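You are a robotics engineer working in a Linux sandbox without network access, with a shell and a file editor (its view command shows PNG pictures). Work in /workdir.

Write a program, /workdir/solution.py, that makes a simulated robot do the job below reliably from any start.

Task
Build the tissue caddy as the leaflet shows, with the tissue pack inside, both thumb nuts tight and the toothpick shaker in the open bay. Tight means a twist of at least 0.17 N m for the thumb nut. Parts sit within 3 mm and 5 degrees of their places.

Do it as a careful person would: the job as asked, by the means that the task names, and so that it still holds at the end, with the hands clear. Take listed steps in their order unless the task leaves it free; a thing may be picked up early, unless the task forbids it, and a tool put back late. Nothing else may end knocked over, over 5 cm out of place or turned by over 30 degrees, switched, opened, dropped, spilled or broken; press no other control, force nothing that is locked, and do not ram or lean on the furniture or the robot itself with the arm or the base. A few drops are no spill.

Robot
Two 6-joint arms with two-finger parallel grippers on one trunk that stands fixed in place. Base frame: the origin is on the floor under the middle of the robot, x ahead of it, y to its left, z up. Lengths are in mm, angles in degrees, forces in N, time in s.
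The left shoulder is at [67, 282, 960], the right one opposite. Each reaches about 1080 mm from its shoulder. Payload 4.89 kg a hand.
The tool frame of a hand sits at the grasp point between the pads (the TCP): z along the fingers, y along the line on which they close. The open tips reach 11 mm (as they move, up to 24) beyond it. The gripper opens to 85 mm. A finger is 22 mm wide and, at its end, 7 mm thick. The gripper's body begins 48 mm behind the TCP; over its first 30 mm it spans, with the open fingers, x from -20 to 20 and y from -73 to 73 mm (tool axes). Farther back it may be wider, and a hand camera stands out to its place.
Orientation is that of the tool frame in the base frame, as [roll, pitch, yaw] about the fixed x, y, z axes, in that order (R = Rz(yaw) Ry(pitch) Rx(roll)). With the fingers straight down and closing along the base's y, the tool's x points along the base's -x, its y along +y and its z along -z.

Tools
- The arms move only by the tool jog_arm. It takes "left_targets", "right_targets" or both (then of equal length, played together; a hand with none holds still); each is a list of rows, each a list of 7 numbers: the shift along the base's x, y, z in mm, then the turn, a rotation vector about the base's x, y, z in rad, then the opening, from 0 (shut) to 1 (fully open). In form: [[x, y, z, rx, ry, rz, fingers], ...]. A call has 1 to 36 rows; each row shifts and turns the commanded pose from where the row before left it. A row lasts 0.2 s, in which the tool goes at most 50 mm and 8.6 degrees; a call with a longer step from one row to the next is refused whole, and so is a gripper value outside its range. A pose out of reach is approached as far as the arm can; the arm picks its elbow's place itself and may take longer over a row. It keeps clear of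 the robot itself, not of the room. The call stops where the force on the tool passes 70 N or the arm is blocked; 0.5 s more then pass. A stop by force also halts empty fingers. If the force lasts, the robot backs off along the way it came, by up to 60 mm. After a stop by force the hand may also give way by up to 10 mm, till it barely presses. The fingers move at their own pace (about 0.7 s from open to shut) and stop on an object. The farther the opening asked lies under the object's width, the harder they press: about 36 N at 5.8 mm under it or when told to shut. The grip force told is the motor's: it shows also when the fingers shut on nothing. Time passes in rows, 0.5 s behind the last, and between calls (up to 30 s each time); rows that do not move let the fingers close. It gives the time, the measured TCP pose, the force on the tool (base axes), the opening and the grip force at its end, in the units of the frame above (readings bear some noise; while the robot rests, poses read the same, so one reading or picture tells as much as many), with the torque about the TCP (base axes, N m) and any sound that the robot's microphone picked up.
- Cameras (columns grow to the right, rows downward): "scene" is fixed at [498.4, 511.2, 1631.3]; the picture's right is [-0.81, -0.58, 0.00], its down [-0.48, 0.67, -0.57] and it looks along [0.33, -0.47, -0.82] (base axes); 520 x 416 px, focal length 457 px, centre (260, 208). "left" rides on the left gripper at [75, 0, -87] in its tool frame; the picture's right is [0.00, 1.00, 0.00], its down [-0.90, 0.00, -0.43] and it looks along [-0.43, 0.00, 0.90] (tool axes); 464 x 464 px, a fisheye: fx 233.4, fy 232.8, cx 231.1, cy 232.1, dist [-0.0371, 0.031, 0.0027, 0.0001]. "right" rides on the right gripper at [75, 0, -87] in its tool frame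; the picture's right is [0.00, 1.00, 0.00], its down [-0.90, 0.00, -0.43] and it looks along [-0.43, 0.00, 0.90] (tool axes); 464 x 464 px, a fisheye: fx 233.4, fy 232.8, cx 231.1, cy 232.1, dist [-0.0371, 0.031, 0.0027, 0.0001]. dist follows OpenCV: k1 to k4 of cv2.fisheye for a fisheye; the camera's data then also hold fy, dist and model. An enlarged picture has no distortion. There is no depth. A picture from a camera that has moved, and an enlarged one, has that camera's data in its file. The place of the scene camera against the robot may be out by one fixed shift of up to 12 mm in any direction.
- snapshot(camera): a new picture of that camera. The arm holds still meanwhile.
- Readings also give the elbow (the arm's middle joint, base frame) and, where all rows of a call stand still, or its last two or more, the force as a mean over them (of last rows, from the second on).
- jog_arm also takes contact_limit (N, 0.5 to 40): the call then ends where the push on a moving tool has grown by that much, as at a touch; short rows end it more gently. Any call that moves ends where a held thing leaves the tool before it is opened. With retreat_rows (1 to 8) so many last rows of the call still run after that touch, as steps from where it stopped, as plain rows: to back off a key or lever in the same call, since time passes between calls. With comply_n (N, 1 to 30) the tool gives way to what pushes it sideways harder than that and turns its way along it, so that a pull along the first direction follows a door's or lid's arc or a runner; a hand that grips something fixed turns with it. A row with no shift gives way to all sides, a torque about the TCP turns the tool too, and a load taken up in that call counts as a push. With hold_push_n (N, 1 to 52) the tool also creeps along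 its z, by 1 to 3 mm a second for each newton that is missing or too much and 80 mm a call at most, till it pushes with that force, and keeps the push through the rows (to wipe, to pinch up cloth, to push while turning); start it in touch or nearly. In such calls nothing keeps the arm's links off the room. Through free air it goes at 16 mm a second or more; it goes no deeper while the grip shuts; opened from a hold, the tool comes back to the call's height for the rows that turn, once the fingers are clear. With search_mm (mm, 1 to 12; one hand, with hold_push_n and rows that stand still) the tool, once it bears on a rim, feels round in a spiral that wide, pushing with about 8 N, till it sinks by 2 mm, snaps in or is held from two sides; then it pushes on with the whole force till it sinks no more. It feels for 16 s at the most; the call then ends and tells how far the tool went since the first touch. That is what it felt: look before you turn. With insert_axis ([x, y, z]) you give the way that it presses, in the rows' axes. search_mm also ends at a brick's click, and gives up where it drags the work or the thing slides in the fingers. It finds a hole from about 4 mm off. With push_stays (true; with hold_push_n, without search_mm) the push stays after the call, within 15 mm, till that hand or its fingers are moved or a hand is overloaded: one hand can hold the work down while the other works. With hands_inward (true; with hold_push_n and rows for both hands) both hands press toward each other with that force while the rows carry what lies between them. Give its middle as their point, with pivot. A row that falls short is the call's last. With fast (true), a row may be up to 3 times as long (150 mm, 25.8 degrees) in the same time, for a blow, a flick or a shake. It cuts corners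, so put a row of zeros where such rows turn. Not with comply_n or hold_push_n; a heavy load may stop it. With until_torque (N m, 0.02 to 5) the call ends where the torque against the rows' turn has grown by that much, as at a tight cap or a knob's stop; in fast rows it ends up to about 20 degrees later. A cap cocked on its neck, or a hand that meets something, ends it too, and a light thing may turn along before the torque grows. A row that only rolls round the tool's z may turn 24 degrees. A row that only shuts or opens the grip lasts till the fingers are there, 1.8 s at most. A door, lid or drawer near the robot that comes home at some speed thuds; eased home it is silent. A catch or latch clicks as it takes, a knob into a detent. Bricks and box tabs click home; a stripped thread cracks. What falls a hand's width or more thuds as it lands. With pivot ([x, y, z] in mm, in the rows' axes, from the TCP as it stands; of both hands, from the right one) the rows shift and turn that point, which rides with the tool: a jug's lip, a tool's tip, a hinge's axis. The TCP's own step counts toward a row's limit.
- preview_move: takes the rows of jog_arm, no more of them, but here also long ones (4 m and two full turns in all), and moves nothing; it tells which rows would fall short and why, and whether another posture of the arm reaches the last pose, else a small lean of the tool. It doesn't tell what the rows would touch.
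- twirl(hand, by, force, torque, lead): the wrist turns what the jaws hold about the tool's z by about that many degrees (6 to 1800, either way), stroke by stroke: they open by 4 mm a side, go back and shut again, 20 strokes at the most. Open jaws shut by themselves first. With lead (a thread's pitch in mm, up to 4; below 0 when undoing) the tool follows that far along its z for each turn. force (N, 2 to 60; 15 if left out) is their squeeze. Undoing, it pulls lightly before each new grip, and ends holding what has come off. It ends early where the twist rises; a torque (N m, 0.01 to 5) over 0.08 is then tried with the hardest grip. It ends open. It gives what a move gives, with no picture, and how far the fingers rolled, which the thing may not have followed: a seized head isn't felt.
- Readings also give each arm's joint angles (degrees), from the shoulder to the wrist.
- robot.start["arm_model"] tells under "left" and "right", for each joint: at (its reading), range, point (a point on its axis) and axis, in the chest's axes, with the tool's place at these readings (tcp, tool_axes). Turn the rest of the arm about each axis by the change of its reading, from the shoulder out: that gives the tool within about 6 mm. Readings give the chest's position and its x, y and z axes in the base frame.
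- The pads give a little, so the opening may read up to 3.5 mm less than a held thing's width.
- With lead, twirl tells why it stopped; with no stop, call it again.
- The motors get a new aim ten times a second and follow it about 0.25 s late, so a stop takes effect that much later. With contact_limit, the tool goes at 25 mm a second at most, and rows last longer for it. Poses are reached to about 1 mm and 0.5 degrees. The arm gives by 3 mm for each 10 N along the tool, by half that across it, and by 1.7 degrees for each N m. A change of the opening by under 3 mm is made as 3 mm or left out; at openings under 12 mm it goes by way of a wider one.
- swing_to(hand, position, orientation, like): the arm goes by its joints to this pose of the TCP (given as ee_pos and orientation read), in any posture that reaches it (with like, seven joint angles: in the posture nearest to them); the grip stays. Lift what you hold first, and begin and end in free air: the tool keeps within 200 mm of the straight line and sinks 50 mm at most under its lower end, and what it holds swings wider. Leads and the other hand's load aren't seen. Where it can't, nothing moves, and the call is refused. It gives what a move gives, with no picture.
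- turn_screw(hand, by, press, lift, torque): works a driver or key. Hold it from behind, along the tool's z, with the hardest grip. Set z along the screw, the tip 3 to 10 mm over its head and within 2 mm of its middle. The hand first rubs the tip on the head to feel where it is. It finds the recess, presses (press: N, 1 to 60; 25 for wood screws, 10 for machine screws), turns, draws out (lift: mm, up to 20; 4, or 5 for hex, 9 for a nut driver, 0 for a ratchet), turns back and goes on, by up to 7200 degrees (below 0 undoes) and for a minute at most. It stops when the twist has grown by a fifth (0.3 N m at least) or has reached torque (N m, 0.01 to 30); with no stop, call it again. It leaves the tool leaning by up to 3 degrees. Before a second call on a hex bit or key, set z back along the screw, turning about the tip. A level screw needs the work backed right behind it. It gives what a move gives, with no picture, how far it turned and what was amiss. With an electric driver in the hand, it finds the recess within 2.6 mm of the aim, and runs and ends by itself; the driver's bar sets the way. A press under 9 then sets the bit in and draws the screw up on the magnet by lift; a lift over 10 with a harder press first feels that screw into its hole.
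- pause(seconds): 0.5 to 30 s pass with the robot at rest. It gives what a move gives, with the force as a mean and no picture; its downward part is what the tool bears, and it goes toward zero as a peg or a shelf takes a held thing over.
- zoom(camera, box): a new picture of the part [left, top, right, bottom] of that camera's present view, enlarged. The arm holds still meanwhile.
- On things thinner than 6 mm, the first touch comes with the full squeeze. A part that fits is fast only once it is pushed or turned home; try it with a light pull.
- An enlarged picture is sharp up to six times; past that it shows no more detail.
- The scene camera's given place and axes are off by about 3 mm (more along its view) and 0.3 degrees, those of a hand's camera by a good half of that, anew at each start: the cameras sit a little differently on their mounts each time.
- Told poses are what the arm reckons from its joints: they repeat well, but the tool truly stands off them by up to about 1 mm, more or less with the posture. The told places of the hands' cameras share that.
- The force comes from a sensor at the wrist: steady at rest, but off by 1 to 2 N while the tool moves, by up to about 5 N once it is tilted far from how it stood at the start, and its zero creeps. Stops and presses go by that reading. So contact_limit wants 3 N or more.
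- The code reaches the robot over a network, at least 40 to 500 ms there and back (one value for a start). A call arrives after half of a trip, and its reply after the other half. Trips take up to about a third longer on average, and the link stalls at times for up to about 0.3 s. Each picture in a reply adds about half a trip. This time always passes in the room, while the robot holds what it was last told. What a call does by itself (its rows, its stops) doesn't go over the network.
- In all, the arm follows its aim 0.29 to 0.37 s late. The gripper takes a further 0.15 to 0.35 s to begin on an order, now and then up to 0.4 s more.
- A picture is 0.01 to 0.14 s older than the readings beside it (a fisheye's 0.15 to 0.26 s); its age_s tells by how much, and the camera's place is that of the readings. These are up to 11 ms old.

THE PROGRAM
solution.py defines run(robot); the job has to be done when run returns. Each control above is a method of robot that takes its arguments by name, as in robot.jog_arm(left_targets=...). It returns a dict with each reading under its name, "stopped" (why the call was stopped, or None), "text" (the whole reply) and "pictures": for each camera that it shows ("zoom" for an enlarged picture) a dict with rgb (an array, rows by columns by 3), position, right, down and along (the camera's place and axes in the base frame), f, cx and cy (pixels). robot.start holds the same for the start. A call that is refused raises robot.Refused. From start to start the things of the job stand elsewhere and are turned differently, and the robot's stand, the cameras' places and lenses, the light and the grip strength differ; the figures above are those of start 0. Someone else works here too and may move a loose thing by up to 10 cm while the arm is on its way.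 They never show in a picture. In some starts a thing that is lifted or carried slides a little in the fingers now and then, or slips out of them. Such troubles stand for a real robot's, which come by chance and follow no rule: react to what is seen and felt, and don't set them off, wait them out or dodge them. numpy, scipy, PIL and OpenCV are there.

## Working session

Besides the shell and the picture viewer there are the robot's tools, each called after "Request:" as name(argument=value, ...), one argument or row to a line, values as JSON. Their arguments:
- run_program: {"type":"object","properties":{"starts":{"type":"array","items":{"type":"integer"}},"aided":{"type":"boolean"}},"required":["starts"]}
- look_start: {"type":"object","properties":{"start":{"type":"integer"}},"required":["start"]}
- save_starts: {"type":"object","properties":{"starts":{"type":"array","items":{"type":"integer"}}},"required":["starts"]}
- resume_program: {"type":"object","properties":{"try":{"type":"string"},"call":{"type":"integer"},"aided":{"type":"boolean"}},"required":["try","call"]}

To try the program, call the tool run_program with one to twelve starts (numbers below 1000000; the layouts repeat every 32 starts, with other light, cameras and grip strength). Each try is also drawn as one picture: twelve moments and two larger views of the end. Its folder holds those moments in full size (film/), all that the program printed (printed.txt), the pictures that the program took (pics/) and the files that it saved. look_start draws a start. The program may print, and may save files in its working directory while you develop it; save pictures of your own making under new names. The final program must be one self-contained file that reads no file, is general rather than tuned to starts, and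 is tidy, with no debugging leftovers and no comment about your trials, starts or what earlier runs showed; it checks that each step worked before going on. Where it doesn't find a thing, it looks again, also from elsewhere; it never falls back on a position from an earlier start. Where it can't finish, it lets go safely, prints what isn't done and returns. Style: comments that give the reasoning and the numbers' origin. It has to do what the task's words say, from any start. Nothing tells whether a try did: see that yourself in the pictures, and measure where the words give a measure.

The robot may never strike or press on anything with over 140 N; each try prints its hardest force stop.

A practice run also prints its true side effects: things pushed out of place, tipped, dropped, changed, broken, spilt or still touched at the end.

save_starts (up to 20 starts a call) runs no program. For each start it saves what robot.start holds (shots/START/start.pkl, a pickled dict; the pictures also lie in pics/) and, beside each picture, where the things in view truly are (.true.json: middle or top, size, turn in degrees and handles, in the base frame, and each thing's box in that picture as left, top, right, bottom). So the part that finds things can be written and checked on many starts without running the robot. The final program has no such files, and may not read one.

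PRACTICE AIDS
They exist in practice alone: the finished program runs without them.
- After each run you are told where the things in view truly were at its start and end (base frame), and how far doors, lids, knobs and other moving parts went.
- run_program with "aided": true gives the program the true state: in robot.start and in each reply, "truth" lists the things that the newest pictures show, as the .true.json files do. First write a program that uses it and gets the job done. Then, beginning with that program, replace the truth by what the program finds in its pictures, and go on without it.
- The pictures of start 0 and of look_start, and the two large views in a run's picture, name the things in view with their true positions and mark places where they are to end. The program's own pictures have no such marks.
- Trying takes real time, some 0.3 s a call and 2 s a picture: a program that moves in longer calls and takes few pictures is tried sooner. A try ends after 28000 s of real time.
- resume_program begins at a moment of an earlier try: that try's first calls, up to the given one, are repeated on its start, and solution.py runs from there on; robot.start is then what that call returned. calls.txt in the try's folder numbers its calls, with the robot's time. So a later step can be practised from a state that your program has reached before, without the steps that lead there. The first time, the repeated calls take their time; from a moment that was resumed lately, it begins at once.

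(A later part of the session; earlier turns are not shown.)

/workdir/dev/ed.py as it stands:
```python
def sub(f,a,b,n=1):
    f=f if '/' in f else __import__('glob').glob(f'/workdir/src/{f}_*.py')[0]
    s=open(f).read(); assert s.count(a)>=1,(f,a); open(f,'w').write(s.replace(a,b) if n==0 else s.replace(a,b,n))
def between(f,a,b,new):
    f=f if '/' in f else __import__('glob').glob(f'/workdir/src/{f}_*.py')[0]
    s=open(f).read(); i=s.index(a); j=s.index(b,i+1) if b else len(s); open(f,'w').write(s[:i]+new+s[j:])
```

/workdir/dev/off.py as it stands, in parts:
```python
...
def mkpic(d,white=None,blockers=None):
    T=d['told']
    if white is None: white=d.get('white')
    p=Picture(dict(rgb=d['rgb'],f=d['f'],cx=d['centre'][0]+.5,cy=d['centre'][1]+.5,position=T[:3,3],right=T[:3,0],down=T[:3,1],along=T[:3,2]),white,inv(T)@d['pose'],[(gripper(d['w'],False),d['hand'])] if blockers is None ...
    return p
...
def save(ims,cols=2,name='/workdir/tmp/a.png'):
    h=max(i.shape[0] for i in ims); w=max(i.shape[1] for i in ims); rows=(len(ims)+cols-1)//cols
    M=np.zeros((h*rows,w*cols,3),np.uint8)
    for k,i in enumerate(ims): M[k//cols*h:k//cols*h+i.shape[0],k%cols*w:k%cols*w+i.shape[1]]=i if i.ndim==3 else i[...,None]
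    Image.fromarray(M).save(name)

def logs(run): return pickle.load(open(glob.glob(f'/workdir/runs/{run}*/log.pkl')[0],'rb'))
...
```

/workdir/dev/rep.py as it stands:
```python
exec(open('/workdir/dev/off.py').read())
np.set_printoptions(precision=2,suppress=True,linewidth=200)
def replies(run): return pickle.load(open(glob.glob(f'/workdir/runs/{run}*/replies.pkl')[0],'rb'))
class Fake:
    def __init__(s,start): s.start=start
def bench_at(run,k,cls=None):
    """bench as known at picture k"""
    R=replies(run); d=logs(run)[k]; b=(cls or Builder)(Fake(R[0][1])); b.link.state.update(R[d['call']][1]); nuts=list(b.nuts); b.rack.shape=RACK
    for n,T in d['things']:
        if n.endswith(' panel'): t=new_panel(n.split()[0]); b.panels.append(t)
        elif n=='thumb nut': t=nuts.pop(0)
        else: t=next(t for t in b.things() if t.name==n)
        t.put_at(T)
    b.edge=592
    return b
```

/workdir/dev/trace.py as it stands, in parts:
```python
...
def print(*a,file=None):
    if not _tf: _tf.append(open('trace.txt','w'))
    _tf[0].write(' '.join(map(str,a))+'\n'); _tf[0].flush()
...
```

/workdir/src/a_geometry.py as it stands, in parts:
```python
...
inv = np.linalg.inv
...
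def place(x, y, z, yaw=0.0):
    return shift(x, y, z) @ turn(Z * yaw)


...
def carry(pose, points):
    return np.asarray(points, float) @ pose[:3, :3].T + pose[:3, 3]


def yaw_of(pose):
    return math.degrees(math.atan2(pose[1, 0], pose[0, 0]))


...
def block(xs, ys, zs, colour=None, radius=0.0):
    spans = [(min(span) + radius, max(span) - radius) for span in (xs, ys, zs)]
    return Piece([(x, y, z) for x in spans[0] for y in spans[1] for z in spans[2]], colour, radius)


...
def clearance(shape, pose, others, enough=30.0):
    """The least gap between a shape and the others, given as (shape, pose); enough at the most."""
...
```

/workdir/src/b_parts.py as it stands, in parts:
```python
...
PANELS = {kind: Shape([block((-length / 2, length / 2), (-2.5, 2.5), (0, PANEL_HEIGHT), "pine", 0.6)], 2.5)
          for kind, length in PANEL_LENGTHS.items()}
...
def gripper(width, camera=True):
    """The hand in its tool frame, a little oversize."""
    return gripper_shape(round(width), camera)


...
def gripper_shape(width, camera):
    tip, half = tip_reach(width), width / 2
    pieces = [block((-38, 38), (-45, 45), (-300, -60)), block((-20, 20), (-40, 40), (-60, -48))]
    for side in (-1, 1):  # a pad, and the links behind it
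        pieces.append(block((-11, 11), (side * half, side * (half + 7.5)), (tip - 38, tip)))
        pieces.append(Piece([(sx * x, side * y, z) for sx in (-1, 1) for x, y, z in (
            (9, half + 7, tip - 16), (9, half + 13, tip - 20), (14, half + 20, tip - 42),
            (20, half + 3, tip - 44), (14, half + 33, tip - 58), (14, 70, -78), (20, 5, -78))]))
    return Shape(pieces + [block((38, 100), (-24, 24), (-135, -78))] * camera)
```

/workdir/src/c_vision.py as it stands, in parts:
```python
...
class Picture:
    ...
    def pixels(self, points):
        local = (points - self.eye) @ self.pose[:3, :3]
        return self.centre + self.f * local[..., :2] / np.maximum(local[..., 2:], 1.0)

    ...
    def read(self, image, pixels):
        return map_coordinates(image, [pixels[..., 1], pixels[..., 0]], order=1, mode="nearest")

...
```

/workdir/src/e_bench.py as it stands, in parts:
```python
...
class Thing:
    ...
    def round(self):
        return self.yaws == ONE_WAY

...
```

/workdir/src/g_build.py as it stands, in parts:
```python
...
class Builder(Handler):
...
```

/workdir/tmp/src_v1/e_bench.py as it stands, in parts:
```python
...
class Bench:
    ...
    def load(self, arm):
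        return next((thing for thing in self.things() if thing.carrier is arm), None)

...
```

```bash
cd /workdir && for s in 0 3 9; do echo "=== $s"; grep -v "^      fit\|^      locate\|^      best\|settled" runs/023_start$s/trace.txt | cut -c1-250 | sed "s/'size': \[23.0, 23.0, 15.0\], //; s/'name': 'thumb nut', //" | tail -n +5 | head -70; done
```

```text
=== 0
  [16 38s] opening 9.0 left [822.9, 151.8, 814.7] [180.0, 0.2, 171.5] F [-0.7, 0.1, 0.6] T [0.05, -0.01, 0.02] w 15.9 23.1
  [18 42s] glide left [723.8, 170.6, 815.9] [-179.9, 0.1, -171.9] F [1.1, -0.3, -1.1] T [0.07, -0.03, 0.18] w 15.9 23.2
  [19 44s] opening 36.0 left [723.8, 170.6, 815.8] [-179.8, 0.0, -172.4] F [0.2, 0.1, 0.0] T [-0.01, 0.03, -0.01] w 35.6 0.0
[20 45s] find_again frame
   found (779.83,73.40,738.50) yaw -81.49 tilt 0.00
   grasp frame   left [803.85 183.17 814.56] (8.511185199986702, array([-0.,  0.,  0.])) goal (779.83,63.40,740.00) yaw -81.49 tilt 0.00
  [29 66s] opening 9.0 left [803.2, 182.8, 814.8] [-180.0, -0.3, -171.4] F [-1.1, 0.2, 0.3] T [0.1, 0.0, 0.04] w 15.9 22.7
  [31 68s] glide left [805.2, 174.0, 815.4] [-180.0, -0.3, -171.5] F [0.1, 1.5, -1.3] T [-0.05, 0.01, -0.04] w 15.9 21.7
  [32 70s] opening 36.0 left [804.9, 172.9, 815.8] [-180.0, -0.3, -171.5] F [-0.2, 0.1, -0.2] T [0.0, -0.03, -0.01] w 35.6 0.1
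[33 71s] find_again frame
   found (781.11,63.62,738.50) yaw -81.72 tilt 0.00
[37 81s] calibrate left
   mount [ 0.45 -0.23  3.86  0.22 -0.05  0.02] (781.26,64.15,738.50) yaw -81.80 tilt 0.00
[45 100s] calibrate right
   mount [-0.97 -1.46  0.67 -0.06 -0.04  0.01] (781.05,62.60,738.50) yaw -81.72 tilt 0.00
[54 120s] set_aside thumb nut
   grasp thumb nut   left [950.56 -22.18 767.16] (-110.9518099412888, array([-34.46,  13.19,   0.  ])) goal (651.18,67.00,754.48) yaw -20.95 tilt 90.00
   grasp thumb nut   left [945.34 -21.66 767.16] (-80.95180994128518, array([-36.44,  -5.8 ,   0.  ])) goal (651.18,67.00,754.50) yaw -20.95 tilt 90.00
   grasp thumb nut   left [954.81 -25.27 767.16] (-140.95180994127386, array([-23.25,  28.66,   0.  ])) goal (651.18,67.00,754.48) yaw -20.95 tilt 90.00
   grasp thumb nut   right [940.64 -36.76 768.03] (39.04819005880916, array([ 12.6 , -15.53,   0.  ])) goal (648.50,60.00,740.00) yaw 9.05 tilt 0.00
  [59 134s] opening 16.0 right [938.7, -38.6, 768.2] [179.8, 20.1, -141.0] F [0.5, -0.2, -1.2] T [0.07, 0.05, 0.01] w 22.8 35.0
    [64 146s] jog_arm >> stopped in row 10 (right hand): TOUCH
  [64 146s] lower right 29.0 -> 25.9 right [641.7, 55.5, 768.7] [179.9, 20.0, -141.0] F [-0.2, 0.1, -1.0] T [0.03, -0.08, -0.03] w 22.8 35.2
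  [65 148s] opening 38.0 right [641.7, 55.5, 768.7] [179.9, 20.0, -141.0] F [-0.6, -0.3, -1.0] T [0.07, -0.08, -0.02] w 38.0 0.0
SHOT placed 22 {'centre': [650.0, 62.0, 747.0], 'yaw': -94.0, 'tilt': 0, 'foot_top_z': [740.0, 755.0]} believed (648.50,60.00,740.00) yaw 9.05 tilt 0.00
   grasp thumb nut   left [653.63  71.47 767.16] (-110.9518099412888, array([-34.46,  13.19,   0.  ])) goal (652.68,69.00,754.48) yaw -20.95 tilt 90.00
  [83 186s] opening 16.0 left [654.1, 72.4, 767.3] [-179.9, 36.9, 68.8] F [-0.5, 1.8, 4.2] T [0.17, -0.21, 0.09] w 22.8 34.6
  [85 188s] opening 39.0 left [654.1, 72.4, 767.3] [-179.9, 36.9, 68.8] F [-0.1, 1.7, 4.2] T [0.18, -0.14, 0.04] w 39.2 0.1
   grasp thumb nut   left [653.65  73.37 767.16] (-110.9518099412888, array([-34.46,  13.19,   0.  ])) goal (652.71,70.90,754.48) yaw -20.95 tilt 90.00
  [91 199s] opening 16.0 left [654.4, 73.3, 767.5] [-179.9, 36.8, 68.7] F [0.0, 1.4, 4.5] T [0.22, -0.14, 0.04] w 22.8 35.1
  [93 202s] opening 39.0 left [654.4, 73.3, 767.5] [-179.9, 36.8, 68.7] F [-0.1, 1.4, 4.5] T [0.23, -0.16, 0.05] w 39.2 0.1
   grasp thumb nut   left [653.78  73.07 767.16] (-110.9518099412888, array([-34.46,  13.19,   0.  ])) goal (652.83,70.60,754.48) yaw -20.95 tilt 90.00
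  [99 213s] opening 16.0 left [654.5, 73.6, 767.4] [-179.8, 37.1, 68.7] F [-0.5, 1.4, 4.8] T [0.24, -0.2, 0.09] w 22.8 35.2
    [103 222s] jog_arm >> stopped in row 10 (left hand): TOUCH
  [103 222s] lower left 29.0 -> 23.5 left [643.2, 44.6, 764.3] [-179.8, -52.9, 68.8] F [-2.0, -3.2, -2.4] T [0.62, -0.32, -0.08] w 22.8 35.2
  [104 223s] opening 39.0 left [643.2, 44.6, 764.3] [-179.8, -52.9, 68.8] F [-2.0, -2.9, -3.5] T [0.59, -0.32, -0.09] w 39.2 0.2
      !! truth thumb nut [650.  65. 751.] yaw -35.0 tilt 84 off [-0.15  1.4  -0.48] 0
SHOT placed 33 {'centre': [650.0, 65.0, 751.0], 'yaw': -35.0, 'tilt': 84, 'foot_top_z': [735.0, 767.0]} believed (652.83,70.60,751.48) yaw -20.95 tilt 90.00
   grasp thumb nut   left [655.05  78.19 767.16] (-110.95180994142713, array([-34.46,  13.19,   0.  ])) goal (650.00,65.00,758.00) yaw -50.95 tilt 180.00
GRIP {'centre': [650.0, 65.0, 751.0], 'yaw': -35.0, 'tilt': 84, 'foot_top_z': [735.0, 767.0]}
  [121 258s] opening 16.0 left [655.2, 78.6, 767.2] [-179.7, 36.7, 69.4] F [-0.6, 1.4, 4.3] T [0.23, -0.22, 0.08] w 21.6 26.6
    [124 266s] jog_arm >> stopped in row 10 (left hand): TOUCH
  [124 266s] lower left 29.0 -> 24.8 left [644.4, 50.7, 763.8] [179.6, -53.1, 69.4] F [-2.0, -3.2, -2.2] T [0.58, -0.33, -0.11] w 21.6 27.5
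  [125 268s] opening 39.0 left [644.4, 50.7, 763.8] [179.6, -53.1, 69.4] F [-2.4, -3.0, -2.8] T [0.54, -0.33, -0.13] w 38.4 0.0
SHOT placed 39 {'centre': [650.0, 65.0, 747.0], 'yaw': 46.0, 'tilt': 180, 'foot_top_z': [740.0, 755.0]} believed (650.00,65.00,755.00) yaw -50.95 tilt 180.00
[137 292s] stand_up thumb nut
   grasp thumb nut   left [651.99  52.48 764.63] (-80.95180994142714, array([52.44,  8.35, -0.  ])) goal (648.82,72.41,754.48) yaw 9.05 tilt 90.00
GRIP {'centre': [650.0, 65.0, 747.0], 'yaw': 46.0, 'tilt': 180, 'foot_top_z': [740.0, 755.0]}
  [142 304s] opening 16.0 left [652.5, 52.2, 764.7] [180.0, -52.7, 99.3] F [-1.7, -3.1, -1.6] T [0.44, -0.12, -0.21] w 22.8 35.1
    [145 312s] jog_arm >> stopped in row 10 (left hand): TOUCH
  [145 312s] lower left 29.0 -> 25.7 left [647.5, 81.5, 765.9] [-179.8, 36.9, 99.3] F [-0.1, 0.7, 4.1] T [0.27, -0.01, 0.0] w 22.8 34.9
  [146 314s] opening 39.0 left [647.5, 81.4, 765.9] [-179.8, 36.9, 99.3] F [-0.3, 0.5, 3.6] T [0.29, 0.0, 0.01] w 39.6 0.1
      !! truth thumb nut [648.  66. 751.] yaw 6.0 tilt 84 off [-2.    1.   -0.48] 0
SHOT placed 45 {'centre': [648.0, 66.0, 751.0], 'yaw': 6.0, 'tilt': 84, 'foot_top_z': [735.0, 767.0]} believed (648.82,72.41,751.48) yaw 9.05 tilt 90.00
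   grasp thumb nut   left [650.62  49.55 764.63] (-80.95180994142713, array([52.44,  8.35, -0.  ])) goal (648.00,66.00,743.00) yaw 69.05 tilt 0.00
GRIP {'centre': [648.0, 66.0, 751.0], 'yaw': 6.0, 'tilt': 84, 'foot_top_z': [735.0, 767.0]}
  [163 347s] opening 16.0 left [650.3, 49.2, 764.1] [-180.0, -53.1, 98.7] F [-1.6, -2.6, -1.4] T [0.38, -0.12, -0.19] w 22.8 34.5
    [166 356s] jog_arm >> stopped in row 10 (left hand): TOUCH
  [166 356s] lower left 29.0 -> 24.7 left [645.5, 78.2, 766.1] [179.6, 37.1, 98.8] F [-0.5, 0.5, 3.3] T [0.24, -0.06, 0.04] w 22.8 34.3
  [167 357s] opening 39.0 left [645.5, 78.2, 766.1] [179.6, 37.1, 98.8] F [-0.6, 0.3, 2.7] T [0.22, -0.05, 0.03] w 39.2 0.1
SHOT placed 51 {'centre': [648.0, 65.0, 747.0], 'yaw': -14.0, 'tilt': 0, 'foot_top_z': [740.0, 755.0]} believed (648.00,66.00,740.00) yaw 69.05 tilt 0.00
   grasp thumb nut   left [649.85  69.84 767.6 ] (69.04819005857287, array([-18.  ,   6.89,   0.  ])) goal (649.96,70.12,747.39) yaw 69.05 tilt 47.00
  [184 393s] opening 16.0 left [650.5, 70.2, 768.3] [179.6, -19.4, -110.9] F [-0.9, 0.6, 2.8] T [0.07, -0.15, 0.03] w 22.8 34.6
  [186 395s] opening 39.0 left [650.5, 70.2, 768.3] [179.6, -19.4, -110.9] F [-0.6, 0.8, 2.5] T [0.03, -0.12, 0.03] w 38.8 0.1
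   grasp thumb nut   left [650.21  69.9  767.6 ] (69.04819005857287, array([-18.  ,   6.89,   0.  ])) goal (650.32,70.18,747.39) yaw 69.05 tilt 47.00
  [192 406s] opening 16.0 left [650.8, 70.0, 767.9] [179.8, -19.3, -110.9] F [-0.3, 0.4, 2.4] T [0.07, -0.06, 0.02] w 22.8 35.1
  [194 409s] opening 39.0 left [650.8, 70.0, 768.0] [179.8, -19.3, -110.9] F [-0.4, 0.6, 2.5] T [0.06, -0.1, 0.03] w 38.8 0.2
   grasp thumb nut   left [650.24  69.84 767.6 ] (69.04819005857287, array([-18.  ,   6.89,   0.  ])) goal (650.35,70.12,747.39) yaw 69.05 tilt 47.00
  [200 420s] opening 16.0 left [650.4, 69.6, 767.5] [180.0, -19.3, -110.9] F [-0.5, 0.5, 2.5] T [0.07, -0.12, 0.03] w 22.8 34.6
    [204 428s] jog_arm >> stopped in row 10 (left hand): TOUCH
=== 3
   grasp shaker   left [699.85 123.9  817.92] (-2.712856127732496, array([ 0., -0.,  0.])) goal (657.00,220.00,740.00) yaw -2.71 tilt 0.00
  [16 39s] opening 33.0 left [695.9, 127.2, 817.8] [179.6, 0.1, 177.2] F [-0.2, -0.1, -0.1] T [0.01, -0.03, 0.03] w 39.2 25.4
    [19 43s] jog_arm >> stopped in row 6 (left hand): the held thing left the tool; the commanded pose is now the measured one
trying again: the left arm was stopped: stopped in row 6 (left hand): the held thing left the tool; the commanded pose is now the measured one
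[19 43s] recover 
[19 43s] find_again frame
      !! truth shaker [745. 129. 760.] yaw 89.0 tilt 90 off [  50.58   -3.75 -152.9 ] 0
   found (860.31,-47.61,738.50) yaw -89.92 tilt 0.00
[24 54s] find_again shaker
   found (770.35,128.53,758.94) yaw 178.07 tilt 88.98
[29 67s] bring_frame 
[29 67s] set_aside shaker 
   grasp shaker   left [727.38 130.03 773.63] (-1.997445134541601, array([ 0.,  0., -0.])) goal (746.20,258.50,758.94) yaw 178.07 tilt 88.98
trying again: the shaker isn't where it was
[31 73s] recover 
[32 76s] find_again frame
   found (860.18,-47.26,738.50) yaw -89.95 tilt 0.00
[37 88s] find_again shaker
   found (770.27,128.32,758.94) yaw 178.37 tilt 88.96
[42 100s] bring_frame 
   grasp frame   right [820.22 -92.3  814.56] (0.052502076770823386, array([-0., -0.,  0.])) goal (750.18,32.74,740.00) yaw -1.95 tilt 0.00
  [48 116s] opening 9.0 right [822.1, -92.1, 815.0] [-179.8, 0.0, 179.9] F [-0.5, -2.4, 0.8] T [0.04, -0.04, 0.0] w 16.0 23.3
  [51 128s] glide right [794.6, -7.4, 816.2] [-179.7, 0.0, -92.0] F [0.4, 0.7, -0.5] T [-0.05, 0.03, -0.04] w 16.0 23.3
  [52 130s] opening 36.0 right [794.5, -7.4, 816.2] [-179.7, -0.1, -91.5] F [-0.3, 0.4, -0.6] T [-0.04, -0.02, 0.02] w 35.6 0.0
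[53 131s] find_again frame
   found (751.11,33.91,738.50) yaw -1.41 tilt 0.00
[58 144s] calibrate left
   mount [-2.2  -2.08  3.69  0.07  0.12 -0.03] (750.01,33.39,738.50) yaw -1.90 tilt 0.00
[66 162s] calibrate right
   mount [-2.26  0.92 -1.3   0.07  0.08  0.  ] (751.61,32.82,738.50) yaw -1.97 tilt 0.00
[75 181s] set_aside thumb nut
   grasp thumb nut   right [ 755.51 -144.74  764.63] (61.95251548334108, array([-46.86,  24.97,   0.  ])) goal (712.03,-133.38,754.48) yaw -28.05 tilt 90.00
   grasp thumb nut   right [ 749.12 -143.27  764.63] (91.95251548336846, array([-53.07,  -1.81,   0.  ])) goal (712.03,-133.38,754.50) yaw -28.05 tilt 90.00
   grasp thumb nut   right [ 760.3  -149.21  764.63] (31.952515483319957, array([-28.1 ,  45.05,   0.  ])) goal (712.03,-133.38,754.48) yaw -28.05 tilt 90.00
   grasp thumb nut   right [ 749.55 -155.92  765.7 ] (61.95251548336439, array([-0.,  0.,  0.])) goal (708.50,-140.00,740.00) yaw 1.95 tilt 0.00
  [80 193s] opening 16.0 right [750.8, -156.8, 766.0] [180.0, 0.0, -117.8] F [-0.2, 1.4, 0.3] T [-0.2, -0.02, 0.03] w 22.4 31.5
    [85 203s] jog_arm >> stopped in row 10 (right hand): TOUCH
  [85 203s] lower right 29.0 -> 25.6 right [708.4, -139.0, 766.1] [180.0, 0.0, -117.7] F [-0.1, 0.2, 0.5] T [-0.02, -0.03, 0.01] w 22.4 32.2
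  [86 204s] opening 38.0 right [708.4, -139.0, 766.1] [180.0, 0.0, -117.7] F [0.0, 0.4, 0.1] T [-0.04, 0.01, 0.01] w 37.6 0.0
SHOT placed 29 {'centre': [708.0, -138.0, 747.0], 'yaw': 7.0, 'tilt': 0, 'foot_top_z': [740.0, 755.0]} believed (708.50,-140.00,740.00) yaw 1.95 tilt 0.00
[98 228s] set_aside thumb nut
   grasp thumb nut   right [ 713.96 -126.81  764.63] (61.95251548334108, array([-46.86,  24.97,   0.  ])) goal (712.03,-133.38,754.48) yaw -28.05 tilt 90.00
   grasp thumb nut   right [ 707.57 -125.35  764.63] (91.95251548336846, array([-53.07,  -1.81,   0.  ])) goal (712.03,-133.38,754.50) yaw -28.05 tilt 90.00
   grasp thumb nut   right [ 718.75 -131.29  764.63] (31.952515483319957, array([-28.1 ,  45.05,   0.  ])) goal (712.03,-133.38,754.48) yaw -28.05 tilt 90.00
   grasp thumb nut   right [ 708.  -138.   765.7] (16.95251548336439, array([-0.,  0.,  0.])) goal (708.50,-140.00,740.00) yaw 1.95 tilt 0.00
  [103 240s] opening 16.0 right [709.4, -140.1, 765.8] [-179.9, -0.2, -163.1] F [-0.9, 0.7, 1.0] T [-0.08, -0.12, 0.02] w 22.8 32.2
    [108 249s] jog_arm >> stopped in row 10 (right hand): TOUCH
  [108 249s] lower right 29.0 -> 25.9 right [709.4, -138.6, 765.6] [-179.9, -0.2, -163.1] F [0.3, -0.1, 0.8] T [0.03, 0.04, 0.04] w 22.4 31.4
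  [109 251s] opening 38.0 right [709.3, -138.6, 765.6] [-179.9, -0.2, -163.1] F [0.6, -0.1, 0.1] T [0.02, 0.08, 0.04] w 37.6 0.0
SHOT placed 36 {'centre': [709.0, -138.0, 747.0], 'yaw': 6.0, 'tilt': 0, 'foot_top_z': [740.0, 755.0]} believed (708.50,-140.00,740.00) yaw 1.95 tilt 0.00
[121 273s] set_aside thumb nut
TROUBLE there is no way to move the thumb nut
[121 273s] set_aside thumb nut
   grasp thumb nut   right [742.31 -53.41 765.7 ] (68.26943839736974, array([ 0., -0.,  0.])) goal (788.50,-100.00,740.00) yaw -21.73 tilt 0.00
  [126 298s] opening 16.0 right [742.6, -53.2, 764.9] [179.9, 0.1, -111.9] F [1.2, 0.0, 1.1] T [0.0, 0.2, 0.03] w 22.4 28.5
    [131 308s] jog_arm >> stopped in row 10 (right hand): TOUCH
  [131 308s] lower right 29.0 -> 25.9 right [789.2, -98.5, 764.9] [179.8, -0.1, -141.7] F [-0.4, 0.0, 1.4] T [0.02, -0.06, 0.02] w 22.4 28.2
  [132 310s] opening 38.0 right [789.2, -98.5, 764.9] [179.8, -0.1, -141.7] F [0.0, 0.1, 1.0] T [0.01, 0.01, 0.02] w 38.4 0.0
SHOT placed 43 {'centre': [789.0, -98.0, 747.0], 'yaw': 98.0, 'tilt': 0, 'foot_top_z': [740.0, 755.0]} believed (788.50,-100.00,740.00) yaw -21.73 tilt 0.00
   grasp thumb nut   right [789.  -98.  765.7] (8.269438397369749, array([ 0., -0.,  0.])) goal (789.00,-98.00,740.00) yaw -21.73 tilt 0.00
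  [149 344s] opening 16.0 right [789.5, -98.5, 765.6] [-179.9, -0.1, -171.4] F [-0.4, 0.8, -0.4] T [-0.12, -0.07, 0.03] w 22.8 32.2
  [153 351s] opening 45.0 right [789.6, -98.8, 816.7] [161.8, -14.4, -169.3] F [0.6, -0.5, 1.6] T [0.03, 0.0, 0.07] w 44.8 0.1
    [154 354s] pause >> 
      !! truth thumb nut [760. -89. 751.] yaw 30.0 tilt 84 off [-23.96   6.04   3.5 ] 0
SHOT dropped 50 {'centre': [760.0, -89.0, 751.0], 'yaw': 30.0, 'tilt': 84, 'foot_top_z': [735.0, 767.0]} believed (783.96,-95.04,740.00) yaw -21.96 tilt 0.00
END [164 374s] 55 pictures, cpu 34
=== 9
  [16 36s] opening 9.0 left [882.1, 102.2, 814.0] [-179.7, -0.1, -162.8] F [0.5, -0.6, 1.7] T [-0.08, 0.05, 0.02] w 15.9 14.8
  [18 41s] glide left [863.8, 39.7, 815.3] [-180.0, 0.0, 149.6] F [1.8, 0.6, -0.6] T [-0.03, 0.1, 0.15] w 15.9 14.3
  [19 43s] opening 36.0 left [864.1, 39.5, 815.6] [-179.9, -0.3, 149.3] F [-0.1, 0.6, 1.2] T [-0.08, 0.02, -0.01] w 36.0 0.1
[20 44s] find_again frame
   found (777.44,-32.05,738.50) yaw 60.01 tilt 0.00
[25 57s] calibrate left
   mount [ 0.43  0.52 -1.31 -0.09 -0.18  0.09] (777.61,-31.16,738.50) yaw 60.16 tilt 0.00
[34 76s] calibrate right
   mount [ 0.89 -2.67  1.05 -0.04 -0.07  0.03] (776.70,-32.09,738.50) yaw 60.05 tilt 0.00
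[43 95s] set_aside thumb nut
   grasp thumb nut   left [734.4   85.61 764.63] (-2.3646830066857385, array([ 2.19, 53.05, -0.  ])) goal (675.99,199.69,754.50) yaw -106.06 tilt 90.00
   grasp thumb nut   left [734.4   85.61 764.63] (-2.3646830066857385, array([ 2.19, 53.05, -0.  ])) goal (674.83,195.99,754.50) yaw -127.56 tilt 90.00
   grasp thumb nut   left [717.05  95.12 767.16] (-62.3646830065697, array([-32.69, -17.12,   0.  ])) goal (662.17,204.01,754.48) yaw 57.64 tilt 90.00
   grasp thumb nut   left [721.76  86.14 765.7 ] (-17.364683006501075, array([-0., -0.,  0.])) goal (668.50,200.00,740.00) yaw -2.36 tilt 0.00
  [49 112s] opening 16.0 left [720.6, 85.3, 765.4] [179.8, 0.1, 162.8] F [0.0, 0.9, 1.4] T [-0.11, 0.0, 0.0] w 22.8 21.7
    [54 122s] jog_arm >> stopped in row 10 (left hand): TOUCH
  [54 122s] lower left 29.0 -> 26.1 left [669.3, 198.6, 765.7] [-179.7, 0.1, 162.8] F [0.8, 0.1, 1.4] T [-0.01, 0.12, 0.01] w 22.8 21.4
  [55 123s] opening 38.0 left [669.3, 198.6, 765.7] [-179.7, 0.1, 162.8] F [0.8, 0.4, 0.8] T [-0.04, 0.12, 0.01] w 38.1 0.0
SHOT placed 18 {'centre': [669.0, 198.0, 747.0], 'yaw': -68.0, 'tilt': 0, 'foot_top_z': [740.0, 755.0]} believed (668.50,200.00,740.00) yaw -2.36 tilt 0.00
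   grasp thumb nut   left [681.65 197.48 764.63] (-2.3646830066857385, array([ 2.19, 53.05, -0.  ])) goal (676.49,197.69,754.50) yaw -106.06 tilt 90.00
    [71 153s] jog_arm >> stopped in row 3 (left hand): TOUCH
  [72 154s] opening 39.0 left [722.8, 195.1, 794.8] [179.7, -50.3, 177.5] F [-0.4, 0.2, 6.4] T [0.05, -0.62, 0.03] w 38.7 0.0
   grasp thumb nut   left [683.49 198.69 764.63] (-2.3646830066857385, array([ 2.19, 53.05, -0.  ])) goal (678.34,198.90,754.50) yaw -106.06 tilt 90.00
    [77 161s] jog_arm >> stopped in row 3 (left hand): TOUCH
  [78 162s] opening 39.0 left [725.7, 194.9, 795.4] [179.6, -50.3, 177.7] F [-0.5, 0.1, 4.8] T [0.08, -0.47, 0.0] w 38.7 0.2
   grasp thumb nut   left [683.42 198.63 764.63] (-2.3646830066857385, array([ 2.19, 53.05, -0.  ])) goal (678.27,198.84,754.50) yaw -106.06 tilt 90.00
      !! truth long panel [883. 232. 779.] yaw 31.0 tilt 0 off [6.36 1.33 0.25] 1
    [83 169s] jog_arm >> stopped in row 3 (left hand): TOUCH
  [84 170s] opening 39.0 left [722.3, 195.9, 793.2] [179.9, -51.4, 177.9] F [1.1, 0.6, 2.0] T [0.05, -0.13, 0.04] w 38.7 0.0
   grasp thumb nut   left [683.44 198.58 764.63] (-2.3646830066857385, array([ 2.19, 53.05, -0.  ])) goal (678.29,198.79,754.50) yaw -106.06 tilt 90.00
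      !! truth long panel [885. 233. 779.] yaw 31.0 tilt 0 off [8.36 2.33 0.25] 1
    [89 177s] jog_arm >> stopped in row 3 (left hand): TOUCH
  [90 178s] opening 39.0 left [721.4, 196.2, 792.8] [-179.9, -52.8, 177.4] F [-1.0, 0.4, 4.9] T [0.02, -0.55, 0.03] w 38.7 0.1
TROUBLE the thumb nut can't be gripped
[91 180s] set_aside thumb nut
   grasp thumb nut   right [620.91  34.38 765.7 ] (56.637829238113945, array([-0.,  0.,  0.])) goal (628.50,-0.00,740.00) yaw -18.36 tilt 0.00
      !! truth long panel [889. 233. 779.] yaw 31.0 tilt 3 off [12.36  2.33  0.25] 1
  [97 194s] opening 16.0 right [619.0, 31.3, 765.3] [180.0, -0.3, -123.1] F [-0.9, 0.4, 0.3] T [-0.04, -0.14, 0.02] w 22.5 21.5
    [102 204s] jog_arm >> stopped in row 10 (right hand): TOUCH
  [102 204s] lower right 29.0 -> 26.6 right [629.0, 0.7, 765.6] [-180.0, -0.4, -153.1] F [-0.4, -0.3, 1.0] T [0.05, -0.07, 0.01] w 22.5 21.2
  [103 206s] opening 38.0 right [629.0, 0.7, 765.6] [-180.0, -0.4, -153.1] F [-0.6, -0.3, -0.1] T [0.05, -0.09, 0.0] w 37.5 0.0
SHOT placed 29 {'centre': [629.0, 1.0, 747.0], 'yaw': 62.0, 'tilt': 0, 'foot_top_z': [740.0, 755.0]} believed (628.50,-0.00,740.00) yaw -18.36 tilt 0.00
   grasp thumb nut   right [629.    1.  765.7] (26.637829238113955, array([-0.,  0.,  0.])) goal (629.00,1.00,740.00) yaw -18.36 tilt 0.00
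  [122 245s] opening 16.0 right [628.6, -0.1, 765.8] [180.0, 0.4, -153.2] F [-0.6, -0.6, 0.4] T [0.09, -0.11, 0.0] w 22.5 21.3
  [126 253s] opening 45.0 right [628.6, -0.1, 855.4] [148.0, -10.2, -150.6] F [-1.6, -0.6, -0.3] T [0.16, -0.19, -0.14] w 44.7 0.0
    [127 255s] pause >> 
      !! truth thumb nut [648.  47. 747.] yaw -109.0 tilt 180 off [27.07 40.3  -2.56] 0
SHOT dropped 36 {'centre': [648.0, 47.0, 747.0], 'yaw': -109.0, 'tilt': 180, 'foot_top_z': [740.0, 755.0]} believed (617.95,9.58,743.31) yaw -14.30 tilt 33.55
   grasp thumb nut   left [648.    44.27 766.85] (-90.0, array([10., -0.,  0.])) goal (648.00,47.00,755.00) yaw 180.00 tilt 180.00
GRIP {'centre': [648.0, 47.0, 747.0], 'yaw': -109.0, 'tilt': 180, 'foot_top_z': [740.0, 755.0]}
  [143 288s] opening 16.0 left [648.4, 43.5, 766.8] [180.0, -9.8, 90.3] F [0.9, 0.4, 2.3] T [-0.12, 0.13, 0.02] w 21.3 20.9
  [146 294s] opening 45.0 left [648.0, 43.4, 831.9] [175.5, 6.9, 90.0] F [-0.5, 0.5, 0.7] T [-0.06, -0.05, 0.02] w 44.7 0.1
    [147 297s] pause >> 
      !! truth thumb nut [642.   2. 747.] yaw 99.0 tilt 0 off [ -7.06 -39.31  -0.5 ] 0
SHOT dropped 42 {'centre': [642.0, 2.0, 747.0], 'yaw': 99.0, 'tilt': 0, 'foot_top_z': [740.0, 755.0]} believed (649.06,41.31,755.00) yaw 179.58 tilt 180.00
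   grasp thumb nut   left [642.    2.  765.7] (-30.00000000000003, array([-0., -0.,  0.])) goal (642.00,2.00,740.00) yaw 0.00 tilt 0.00
  [162 326s] opening 16.0 left [642.3, 3.2, 765.7] [-179.9, 0.0, 149.9] F [0.4, 0.4, 1.3] T [-0.05, 0.07, 0.01] w 22.8 21.0
    [165 329s] jog_arm >> stopped in row 6 (left hand): the held thing left the tool; the commanded pose is now the measured one
TROUBLE the left arm was stopped: stopped in row 6 (left hand): the held thing left the tool; the commanded pose is now the measured one
  [166 331s] opening 45.0 left [642.1, 3.1, 894.4] [179.9, 1.1, 150.0] F [0.5, 0.5, 0.8] T [-0.06, 0.08, 0.0] w 45.3 0.1
END [166 331s] 49 pictures, cpu 17
```

```bash
cd /workdir && ls runs/023_start9/film runs/023_start0/film; for s in 2 7 11; do echo "=== $s"; grep "SHOT\|TROUBLE\|trying\|left the tool" runs/023_start$s/trace.txt | cut -c1-190 | sed "s/'size': \[23.0, 23.0, 15.0\], //; s/'name': 'thumb nut', //; s/, 'foot_top_z.*}//" ; done; echo == 0; grep "SHOT\|TROUBLE\|trying\|left the tool" runs/023_start0/trace.txt | tail -n +6| cut -c1-190 | sed "s/'size': \[23.0, 23.0, 15.0\], //; s/'name': 'thumb nut', //; s/, 'foot_top_z.*}//"
```

```text
runs/023_start0/film:
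00_0s.png
01_26s.png
02_61s.png
03_87s.png
04_120s.png
05_150s.png
06_210s.png
07_266s.png
08_331s.png
09_409s.png
10_562s.png
11_625s.png

runs/023_start9/film:
00_0s.png
01_25s.png
02_48s.png
03_72s.png
04_95s.png
05_118s.png
06_144s.png
07_170s.png
08_204s.png
09_243s.png
10_289s.png
11_331s.png
=== 2
SHOT placed 20 {'centre': [791.0, -159.0, 747.0], 'yaw': 149.0, 'tilt': 0 believed (790.50,-160.00,740.00) yaw
SHOT placed 31 {'centre': [790.0, -159.0, 751.0], 'yaw': -164.0, 'tilt': 84 believed (784.72,-153.18,751.48) y
SHOT placed 37 {'centre': [790.0, -158.0, 747.0], 'yaw': -81.0, 'tilt': 180 believed (790.00,-159.00,755.00) y
SHOT placed 43 {'centre': [790.0, -157.0, 751.0], 'yaw': -162.0, 'tilt': 84 believed (786.15,-151.57,751.48) y
SHOT placed 49 {'centre': [791.0, -158.0, 747.0], 'yaw': 144.0, 'tilt': 0 believed (790.00,-157.00,740.00) yaw
SHOT placed 56 {'centre': [800.0, -157.0, 747.0], 'yaw': 150.0, 'tilt': 0 believed (796.48,-157.91,744.39) yaw
SHOT placed 63 {'centre': [693.0, -159.0, 747.0], 'yaw': -26.0, 'tilt': 0 believed (690.50,-160.00,740.00) yaw
SHOT dropped 70 {'centre': [717.0, -133.0, 747.0], 'yaw': -64.0, 'tilt': 180 believed (693.36,-158.63,740.00) 
SHOT dropped 78 {'centre': [767.0, -118.0, 747.0], 'yaw': -48.0, 'tilt': 180 believed (798.87,-151.66,758.12) 
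SHOT dropped 84 {'centre': [770.0, -122.0, 747.0], 'yaw': -55.0, 'tilt': 180 believed (767.12,-119.41,755.00) 
SHOT dropped 90 {'centre': [832.0, -152.0, 751.0], 'yaw': -139.0, 'tilt': 84 believed (771.72,-124.01,755.00) 
=== 7
SHOT placed 18 {'centre': [628.0, -121.0, 747.0], 'yaw': -78.0, 'tilt': 0 believed (626.50,-120.00,740.00) yaw
SHOT placed 29 {'centre': [627.0, -120.0, 751.0], 'yaw': -135.0, 'tilt': 84 believed (623.19,-113.68,751.48) y
SHOT placed 35 {'centre': [628.0, -119.0, 747.0], 'yaw': 144.0, 'tilt': 180 believed (627.00,-120.00,755.00) y
SHOT placed 41 {'centre': [628.0, -118.0, 751.0], 'yaw': -135.0, 'tilt': 84 believed (624.10,-112.59,751.48) y
SHOT placed 47 {'centre': [629.0, -120.0, 747.0], 'yaw': -82.0, 'tilt': 0 believed (628.00,-118.00,740.00) yaw
SHOT placed 54 {'centre': [630.0, -119.0, 749.0], 'yaw': -83.0, 'tilt': 44 believed (634.48,-119.87,744.39) ya
SHOT placed 60 {'centre': [629.0, -119.0, 747.0], 'yaw': -73.0, 'tilt': 0 believed (630.00,-119.00,740.00) yaw
SHOT placed 67 {'centre': [848.0, 81.0, 747.0], 'yaw': 150.0, 'tilt': 0 believed (846.50,80.00,740.00) yaw 0.2
SHOT dropped 74 {'centre': [821.0, 60.0, 747.0], 'yaw': 87.0, 'tilt': 180 believed (847.87,72.28,740.00) yaw 0
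SHOT dropped 80 {'centre': [833.0, 81.0, 747.0], 'yaw': 87.0, 'tilt': 180 believed (823.07,62.80,755.00) yaw 1
SHOT dropped 86 {'centre': [828.0, 77.0, 747.0], 'yaw': 83.0, 'tilt': 180 believed (832.15,87.45,755.00) yaw -
SHOT dropped 92 {'centre': [848.0, 34.0, 747.0], 'yaw': -15.0, 'tilt': 0 believed (830.99,74.17,755.00) yaw -1
SHOT dropped 99 {'centre': [820.0, 62.0, 747.0], 'yaw': -173.0, 'tilt': 180 believed (860.10,25.62,742.94) yaw
=== 11
SHOT placed 22 {'centre': [677.0, 29.0, 751.0], 'yaw': -33.0, 'tilt': 84 believed (676.08,36.36,751.48) yaw -3
SHOT placed 28 {'centre': [651.0, 39.0, 751.0], 'yaw': -32.0, 'tilt': 84 believed (654.05,46.44,751.48) yaw -3
SHOT placed 34 {'centre': [651.0, 40.0, 747.0], 'yaw': -8.0, 'tilt': 180 believed (651.00,39.00,755.00) yaw -6
SHOT placed 40 {'centre': [650.0, 42.0, 751.0], 'yaw': 0.0, 'tilt': 84 believed (651.12,47.50,751.48) yaw -0.9
SHOT placed 46 {'centre': [650.0, 41.0, 747.0], 'yaw': 23.0, 'tilt': 0 believed (650.00,42.00,740.00) yaw 59.1
SHOT placed 55 {'centre': [654.0, 48.0, 747.0], 'yaw': 30.0, 'tilt': 0 believed (652.68,46.46,744.39) yaw 59.1
SHOT placed 62 {'centre': [849.0, -140.0, 747.0], 'yaw': -153.0, 'tilt': 0 believed (848.50,-140.00,740.00) ya
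SHOT dropped 69 {'centre': [816.0, -112.0, 747.0], 'yaw': -125.0, 'tilt': 180 believed (842.95,-141.47,740.00)
SHOT dropped 75 {'centre': [822.0, -116.0, 747.0], 'yaw': -133.0, 'tilt': 180 believed (818.88,-113.96,755.00)
SHOT dropped 81 {'centre': [841.0, -121.0, 747.0], 'yaw': -153.0, 'tilt': 180 believed (825.98,-117.23,755.00)
    [290 603s] jog_arm >> heard: thud | stopped in row 8 (right hand): the held thing left the tool; the commanded pose is now the measured one
TROUBLE the right arm was stopped: stopped in row 8 (right hand): the held thing left the tool; the commanded pose is now the measured one
== 0
SHOT placed 62 {'centre': [650.0, 72.0, 747.0], 'yaw': -6.0, 'tilt': 0 believed (650.35,70.12,744.39) yaw 69.0
SHOT placed 69 {'centre': [709.0, 260.0, 747.0], 'yaw': -73.0, 'tilt': 0 believed (708.50,260.00,740.00) yaw 1
SHOT dropped 76 {'centre': [718.0, 223.0, 747.0], 'yaw': 92.0, 'tilt': 180 believed (710.62,265.04,740.00) yaw
SHOT dropped 82 {'centre': [722.0, 216.0, 747.0], 'yaw': 89.0, 'tilt': 180 believed (713.42,219.78,755.00) yaw
SHOT dropped 88 {'centre': [668.0, 209.0, 751.0], 'yaw': 98.0, 'tilt': 84 believed (723.72,218.51,755.00) yaw 
```

View /workdir/runs/023_start9/film/07_170s.png

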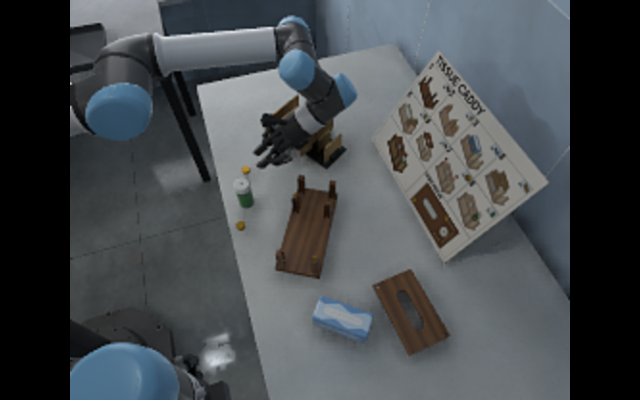

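View /workdir/runs/023_start0/film/07_266s.png

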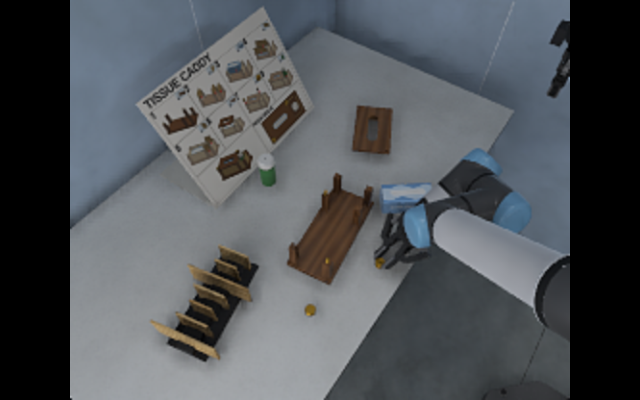

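```bash
cd /workdir && python3 - <<'EOF'
exec(open('/workdir/dev/rep.py').read())
R=replies('023_start9')
b=Builder(Fake(R[0][1])); arm=b.arms[0]
P={'long':place(876,229,748,30),'short':place(892,202,748,30),'cross':place(908,174,748,30),'cross2':place(860,257,748,30)}
for k in range(66,92):
    n,r=R[k]; b.link.state.update(r)
    if n=='zoom': continue
    T=arm.pose; out=[]
    for nm,p in P.items():
        pts=carry(inv(T)@p,PANELS[nm.rstrip('2')].skin); rad=np.hypot(pts[:,0],pts[:,1]); i=rad.argmin(); out.append(f"{nm} {pts[i].round()} {clearance(gripper(39),T,[(PANELS[nm.rstrip('2')],p)]):.0f}")
    print(k,n,T[:3,3].round(),arm.force,arm.torque,out[:2], r.get('stopped','') and 'STOP')
print([ (t['name'],t['centre']) for t in R[69][1]['truth'] if 'long' in t['name']])
d=logs('023_start9')[23]
print([(n,T[:3,3].round(),round(yaw_of(T))) for n,T in d['things'] if 'panel' in n])
EOF
```

```text
66 jog_arm [658. 252. 912.] [-1.4  0.9  0. ] [-0.12 -0.16  0.07] ['long [-25. 141. 184.] 30', 'short [-40. 194. 190.] 30'] None
68 jog_arm [719. 208. 825.] [0.2 0.7 2.8] [ 0.04 -0.29  0.08] ['long [-70.  -8. -67.] 21', 'short [-103.  -11. -111.] 30'] None
70 jog_arm [724. 195. 795.] [-4.7 -0.3 13.5] [ 0.02 -1.37  0.02] ['long [-47.   4. -79.] 9', 'short [ -81.    2. -121.] 30'] None
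71 jog_arm [723. 196. 795.] [0.3 0.  5.3] [ 0.09 -0.48 -0.02] ['long [-47.   4. -79.] 9', 'short [ -83.    3. -121.] 30'] STOP
72 jog_arm [723. 195. 795.] [-0.4  0.2  6.4] [ 0.05 -0.62  0.03] ['long [-48.   5. -79.] 10', 'short [ -83.    3. -122.] 30'] None
73 jog_arm [725. 214. 858.] [0.2 1.  1.4] [ 0.01 -0.15  0.1 ] ['long [-95. -14. -38.] 30', 'short [-130.  -16.  -81.] 30'] None
74 jog_arm [719. 210. 824.] [0.  1.2 2.2] [-0.01 -0.24  0.11] ['long [-70. -11. -68.] 20', 'short [-103.  -13. -112.] 30'] None
76 jog_arm [724. 195. 796.] [-8.2  0.9 13.6] [ 0.03 -1.46  0.05] ['long [-46.   5. -78.] 8', 'short [ -81.    3. -121.] 30'] None
77 jog_arm [726. 195. 795.] [-1.6  0.   3.9] [ 0.08 -0.41  0.  ] ['long [-46.   5. -77.] 8', 'short [ -82.    3. -119.] 30'] STOP
78 jog_arm [726. 195. 795.] [-0.5  0.1  4.8] [ 0.08 -0.47  0.  ] ['long [-46.   5. -77.] 8', 'short [ -81.    3. -119.] 30'] None
79 jog_arm [725. 215. 859.] [0.7 1.2 2.2] [ 0.   -0.18  0.12] ['long [-96. -15. -38.] 30', 'short [-131.  -18.  -81.] 30'] None
80 jog_arm [719. 209. 825.] [-0.2  0.7  1.9] [ 0.04 -0.23  0.08] ['long [-70.  -9. -67.] 21', 'short [-103.  -11. -111.] 30'] None
82 jog_arm [723. 195. 794.] [-3.8 -0.5  8.1] [ 0.06 -0.86 -0.07] ['long [-45.   4. -81.] 7', 'short [ -79.    2. -124.] 30'] None
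83 jog_arm [723. 196. 793.] [0.2 0.3 2. ] [ 0.08 -0.18  0.01] ['long [-45.   4. -81.] 7', 'short [ -80.    1. -124.] 30'] STOP
84 jog_arm [722. 196. 793.] [1.1 0.6 2. ] [ 0.05 -0.13  0.04] ['long [-45.   3. -82.] 7', 'short [ -80.    1. -125.] 30'] None
85 jog_arm [724. 216. 856.] [0.4 1.  1.7] [ 0.02 -0.16  0.08] ['long [-94. -17. -42.] 30', 'short [-129.  -19.  -85.] 30'] None
86 jog_arm [719. 209. 824.] [0.3 0.4 2.3] [ 0.06 -0.24  0.04] ['long [-70. -10. -67.] 20', 'short [-103.  -12. -112.] 30'] None
88 jog_arm [721. 196. 793.] [-3.9  0.3  7.3] [ 0.06 -0.83  0.  ] ['long [-44.   4. -84.] 6', 'short [ -78.    2. -127.] 30'] None
89 jog_arm [720. 196. 792.] [0.5 0.5 3.5] [ 0.03 -0.28  0.07] ['long [-45.   4. -84.] 7', 'short [ -78.    2. -128.] 30'] STOP
90 jog_arm [721. 196. 793.] [-1.   0.4  4.9] [ 0.02 -0.55  0.03] ['long [-43.   4. -84.] 5', 'short [ -77.    1. -128.] 30'] None
91 jog_arm [717. 218. 852.] [0.1 0.6 1.7] [ 0.05 -0.19  0.04] ['long [-93. -19. -53.] 30', 'short [-126.  -21.  -98.] 30'] None
[('long panel', [812.0, 340.0, 779.0]), ('long panel', [876.0, 229.0, 779.0])]
[('short panel', array([893., 203., 748.]), 30), ('short panel', array([844., 286., 748.]), 30), ('cross panel', array([828., 314., 748.]), 30), ('cross panel', array([909., 175., 748.]), 30), ('cross panel', array([861., 258., 748.]), 30), ('long panel', array([812., 341., 748.]), 30), ('long panel', array([877., 231., 748.]), 30)]
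```

```bash
cd /workdir && cat > tmp/e.py <<'EOF'
exec(open('/workdir/dev/ed.py').read())
sub('b','pieces = [block((-38, 38), (-45, 45), (-300, -60)), block((-20, 20), (-40, 40), (-60, -48))]','pieces = [block((-51, 51), (-51, 51), (-300, -75)), block((-22, 22), (-40, 40), (-75, -48))]')
EOF
python3 tmp/e.py; cat > dev/nd.py <<'EOF'
exec(open('/workdir/dev/rep.py').read())
def nutdata():
    out=[]
    for d in sorted(glob.glob('/workdir/runs/023_start*')):
        try: D=pickle.load(open(d+'/data.pkl','rb'))
        except: continue
        L=pickle.load(open(d+'/log.pkl','rb'))
        out+=[(d.split('start')[1],tag,n0,t,pose,L) for tag,n0,t,pose in D]
    return out
EOF
python3 - <<'EOF'
exec(open('/workdir/dev/nd.py').read())
D=nutdata(); ims=[]
want=[('7',47),('7',35),('7',29),('7',54),('2',90),('0',76)]
for s,n in want:
    e=next(e for e in D if e[0]==s and e[2]==n and e[1]!='grip'); L=e[5]; print(s,n,e[3]['tilt'])
    for k in (2,3,4):
        p=mkpic(L[n+k]); c=p.pixels(np.array(e[3]['centre'])).astype(int)
        r=85; im=np.pad(p.rgb,((r,r),(r,r),(0,0)))[c[1]:c[1]+2*r,c[0]:c[0]+2*r]
        ims.append(cv2.resize((255*(im/255.)**.8).astype(np.uint8),None,fx=1.2,fy=1.2,interpolation=cv2.INTER_CUBIC))
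print(p.rgb.shape,p.f)
save(ims,6)
EOF
```

```text
7 47 0
7 35 180
7 29 84
7 54 44
2 90 84
0 76 180
(464, 464, 3) 902.1
```

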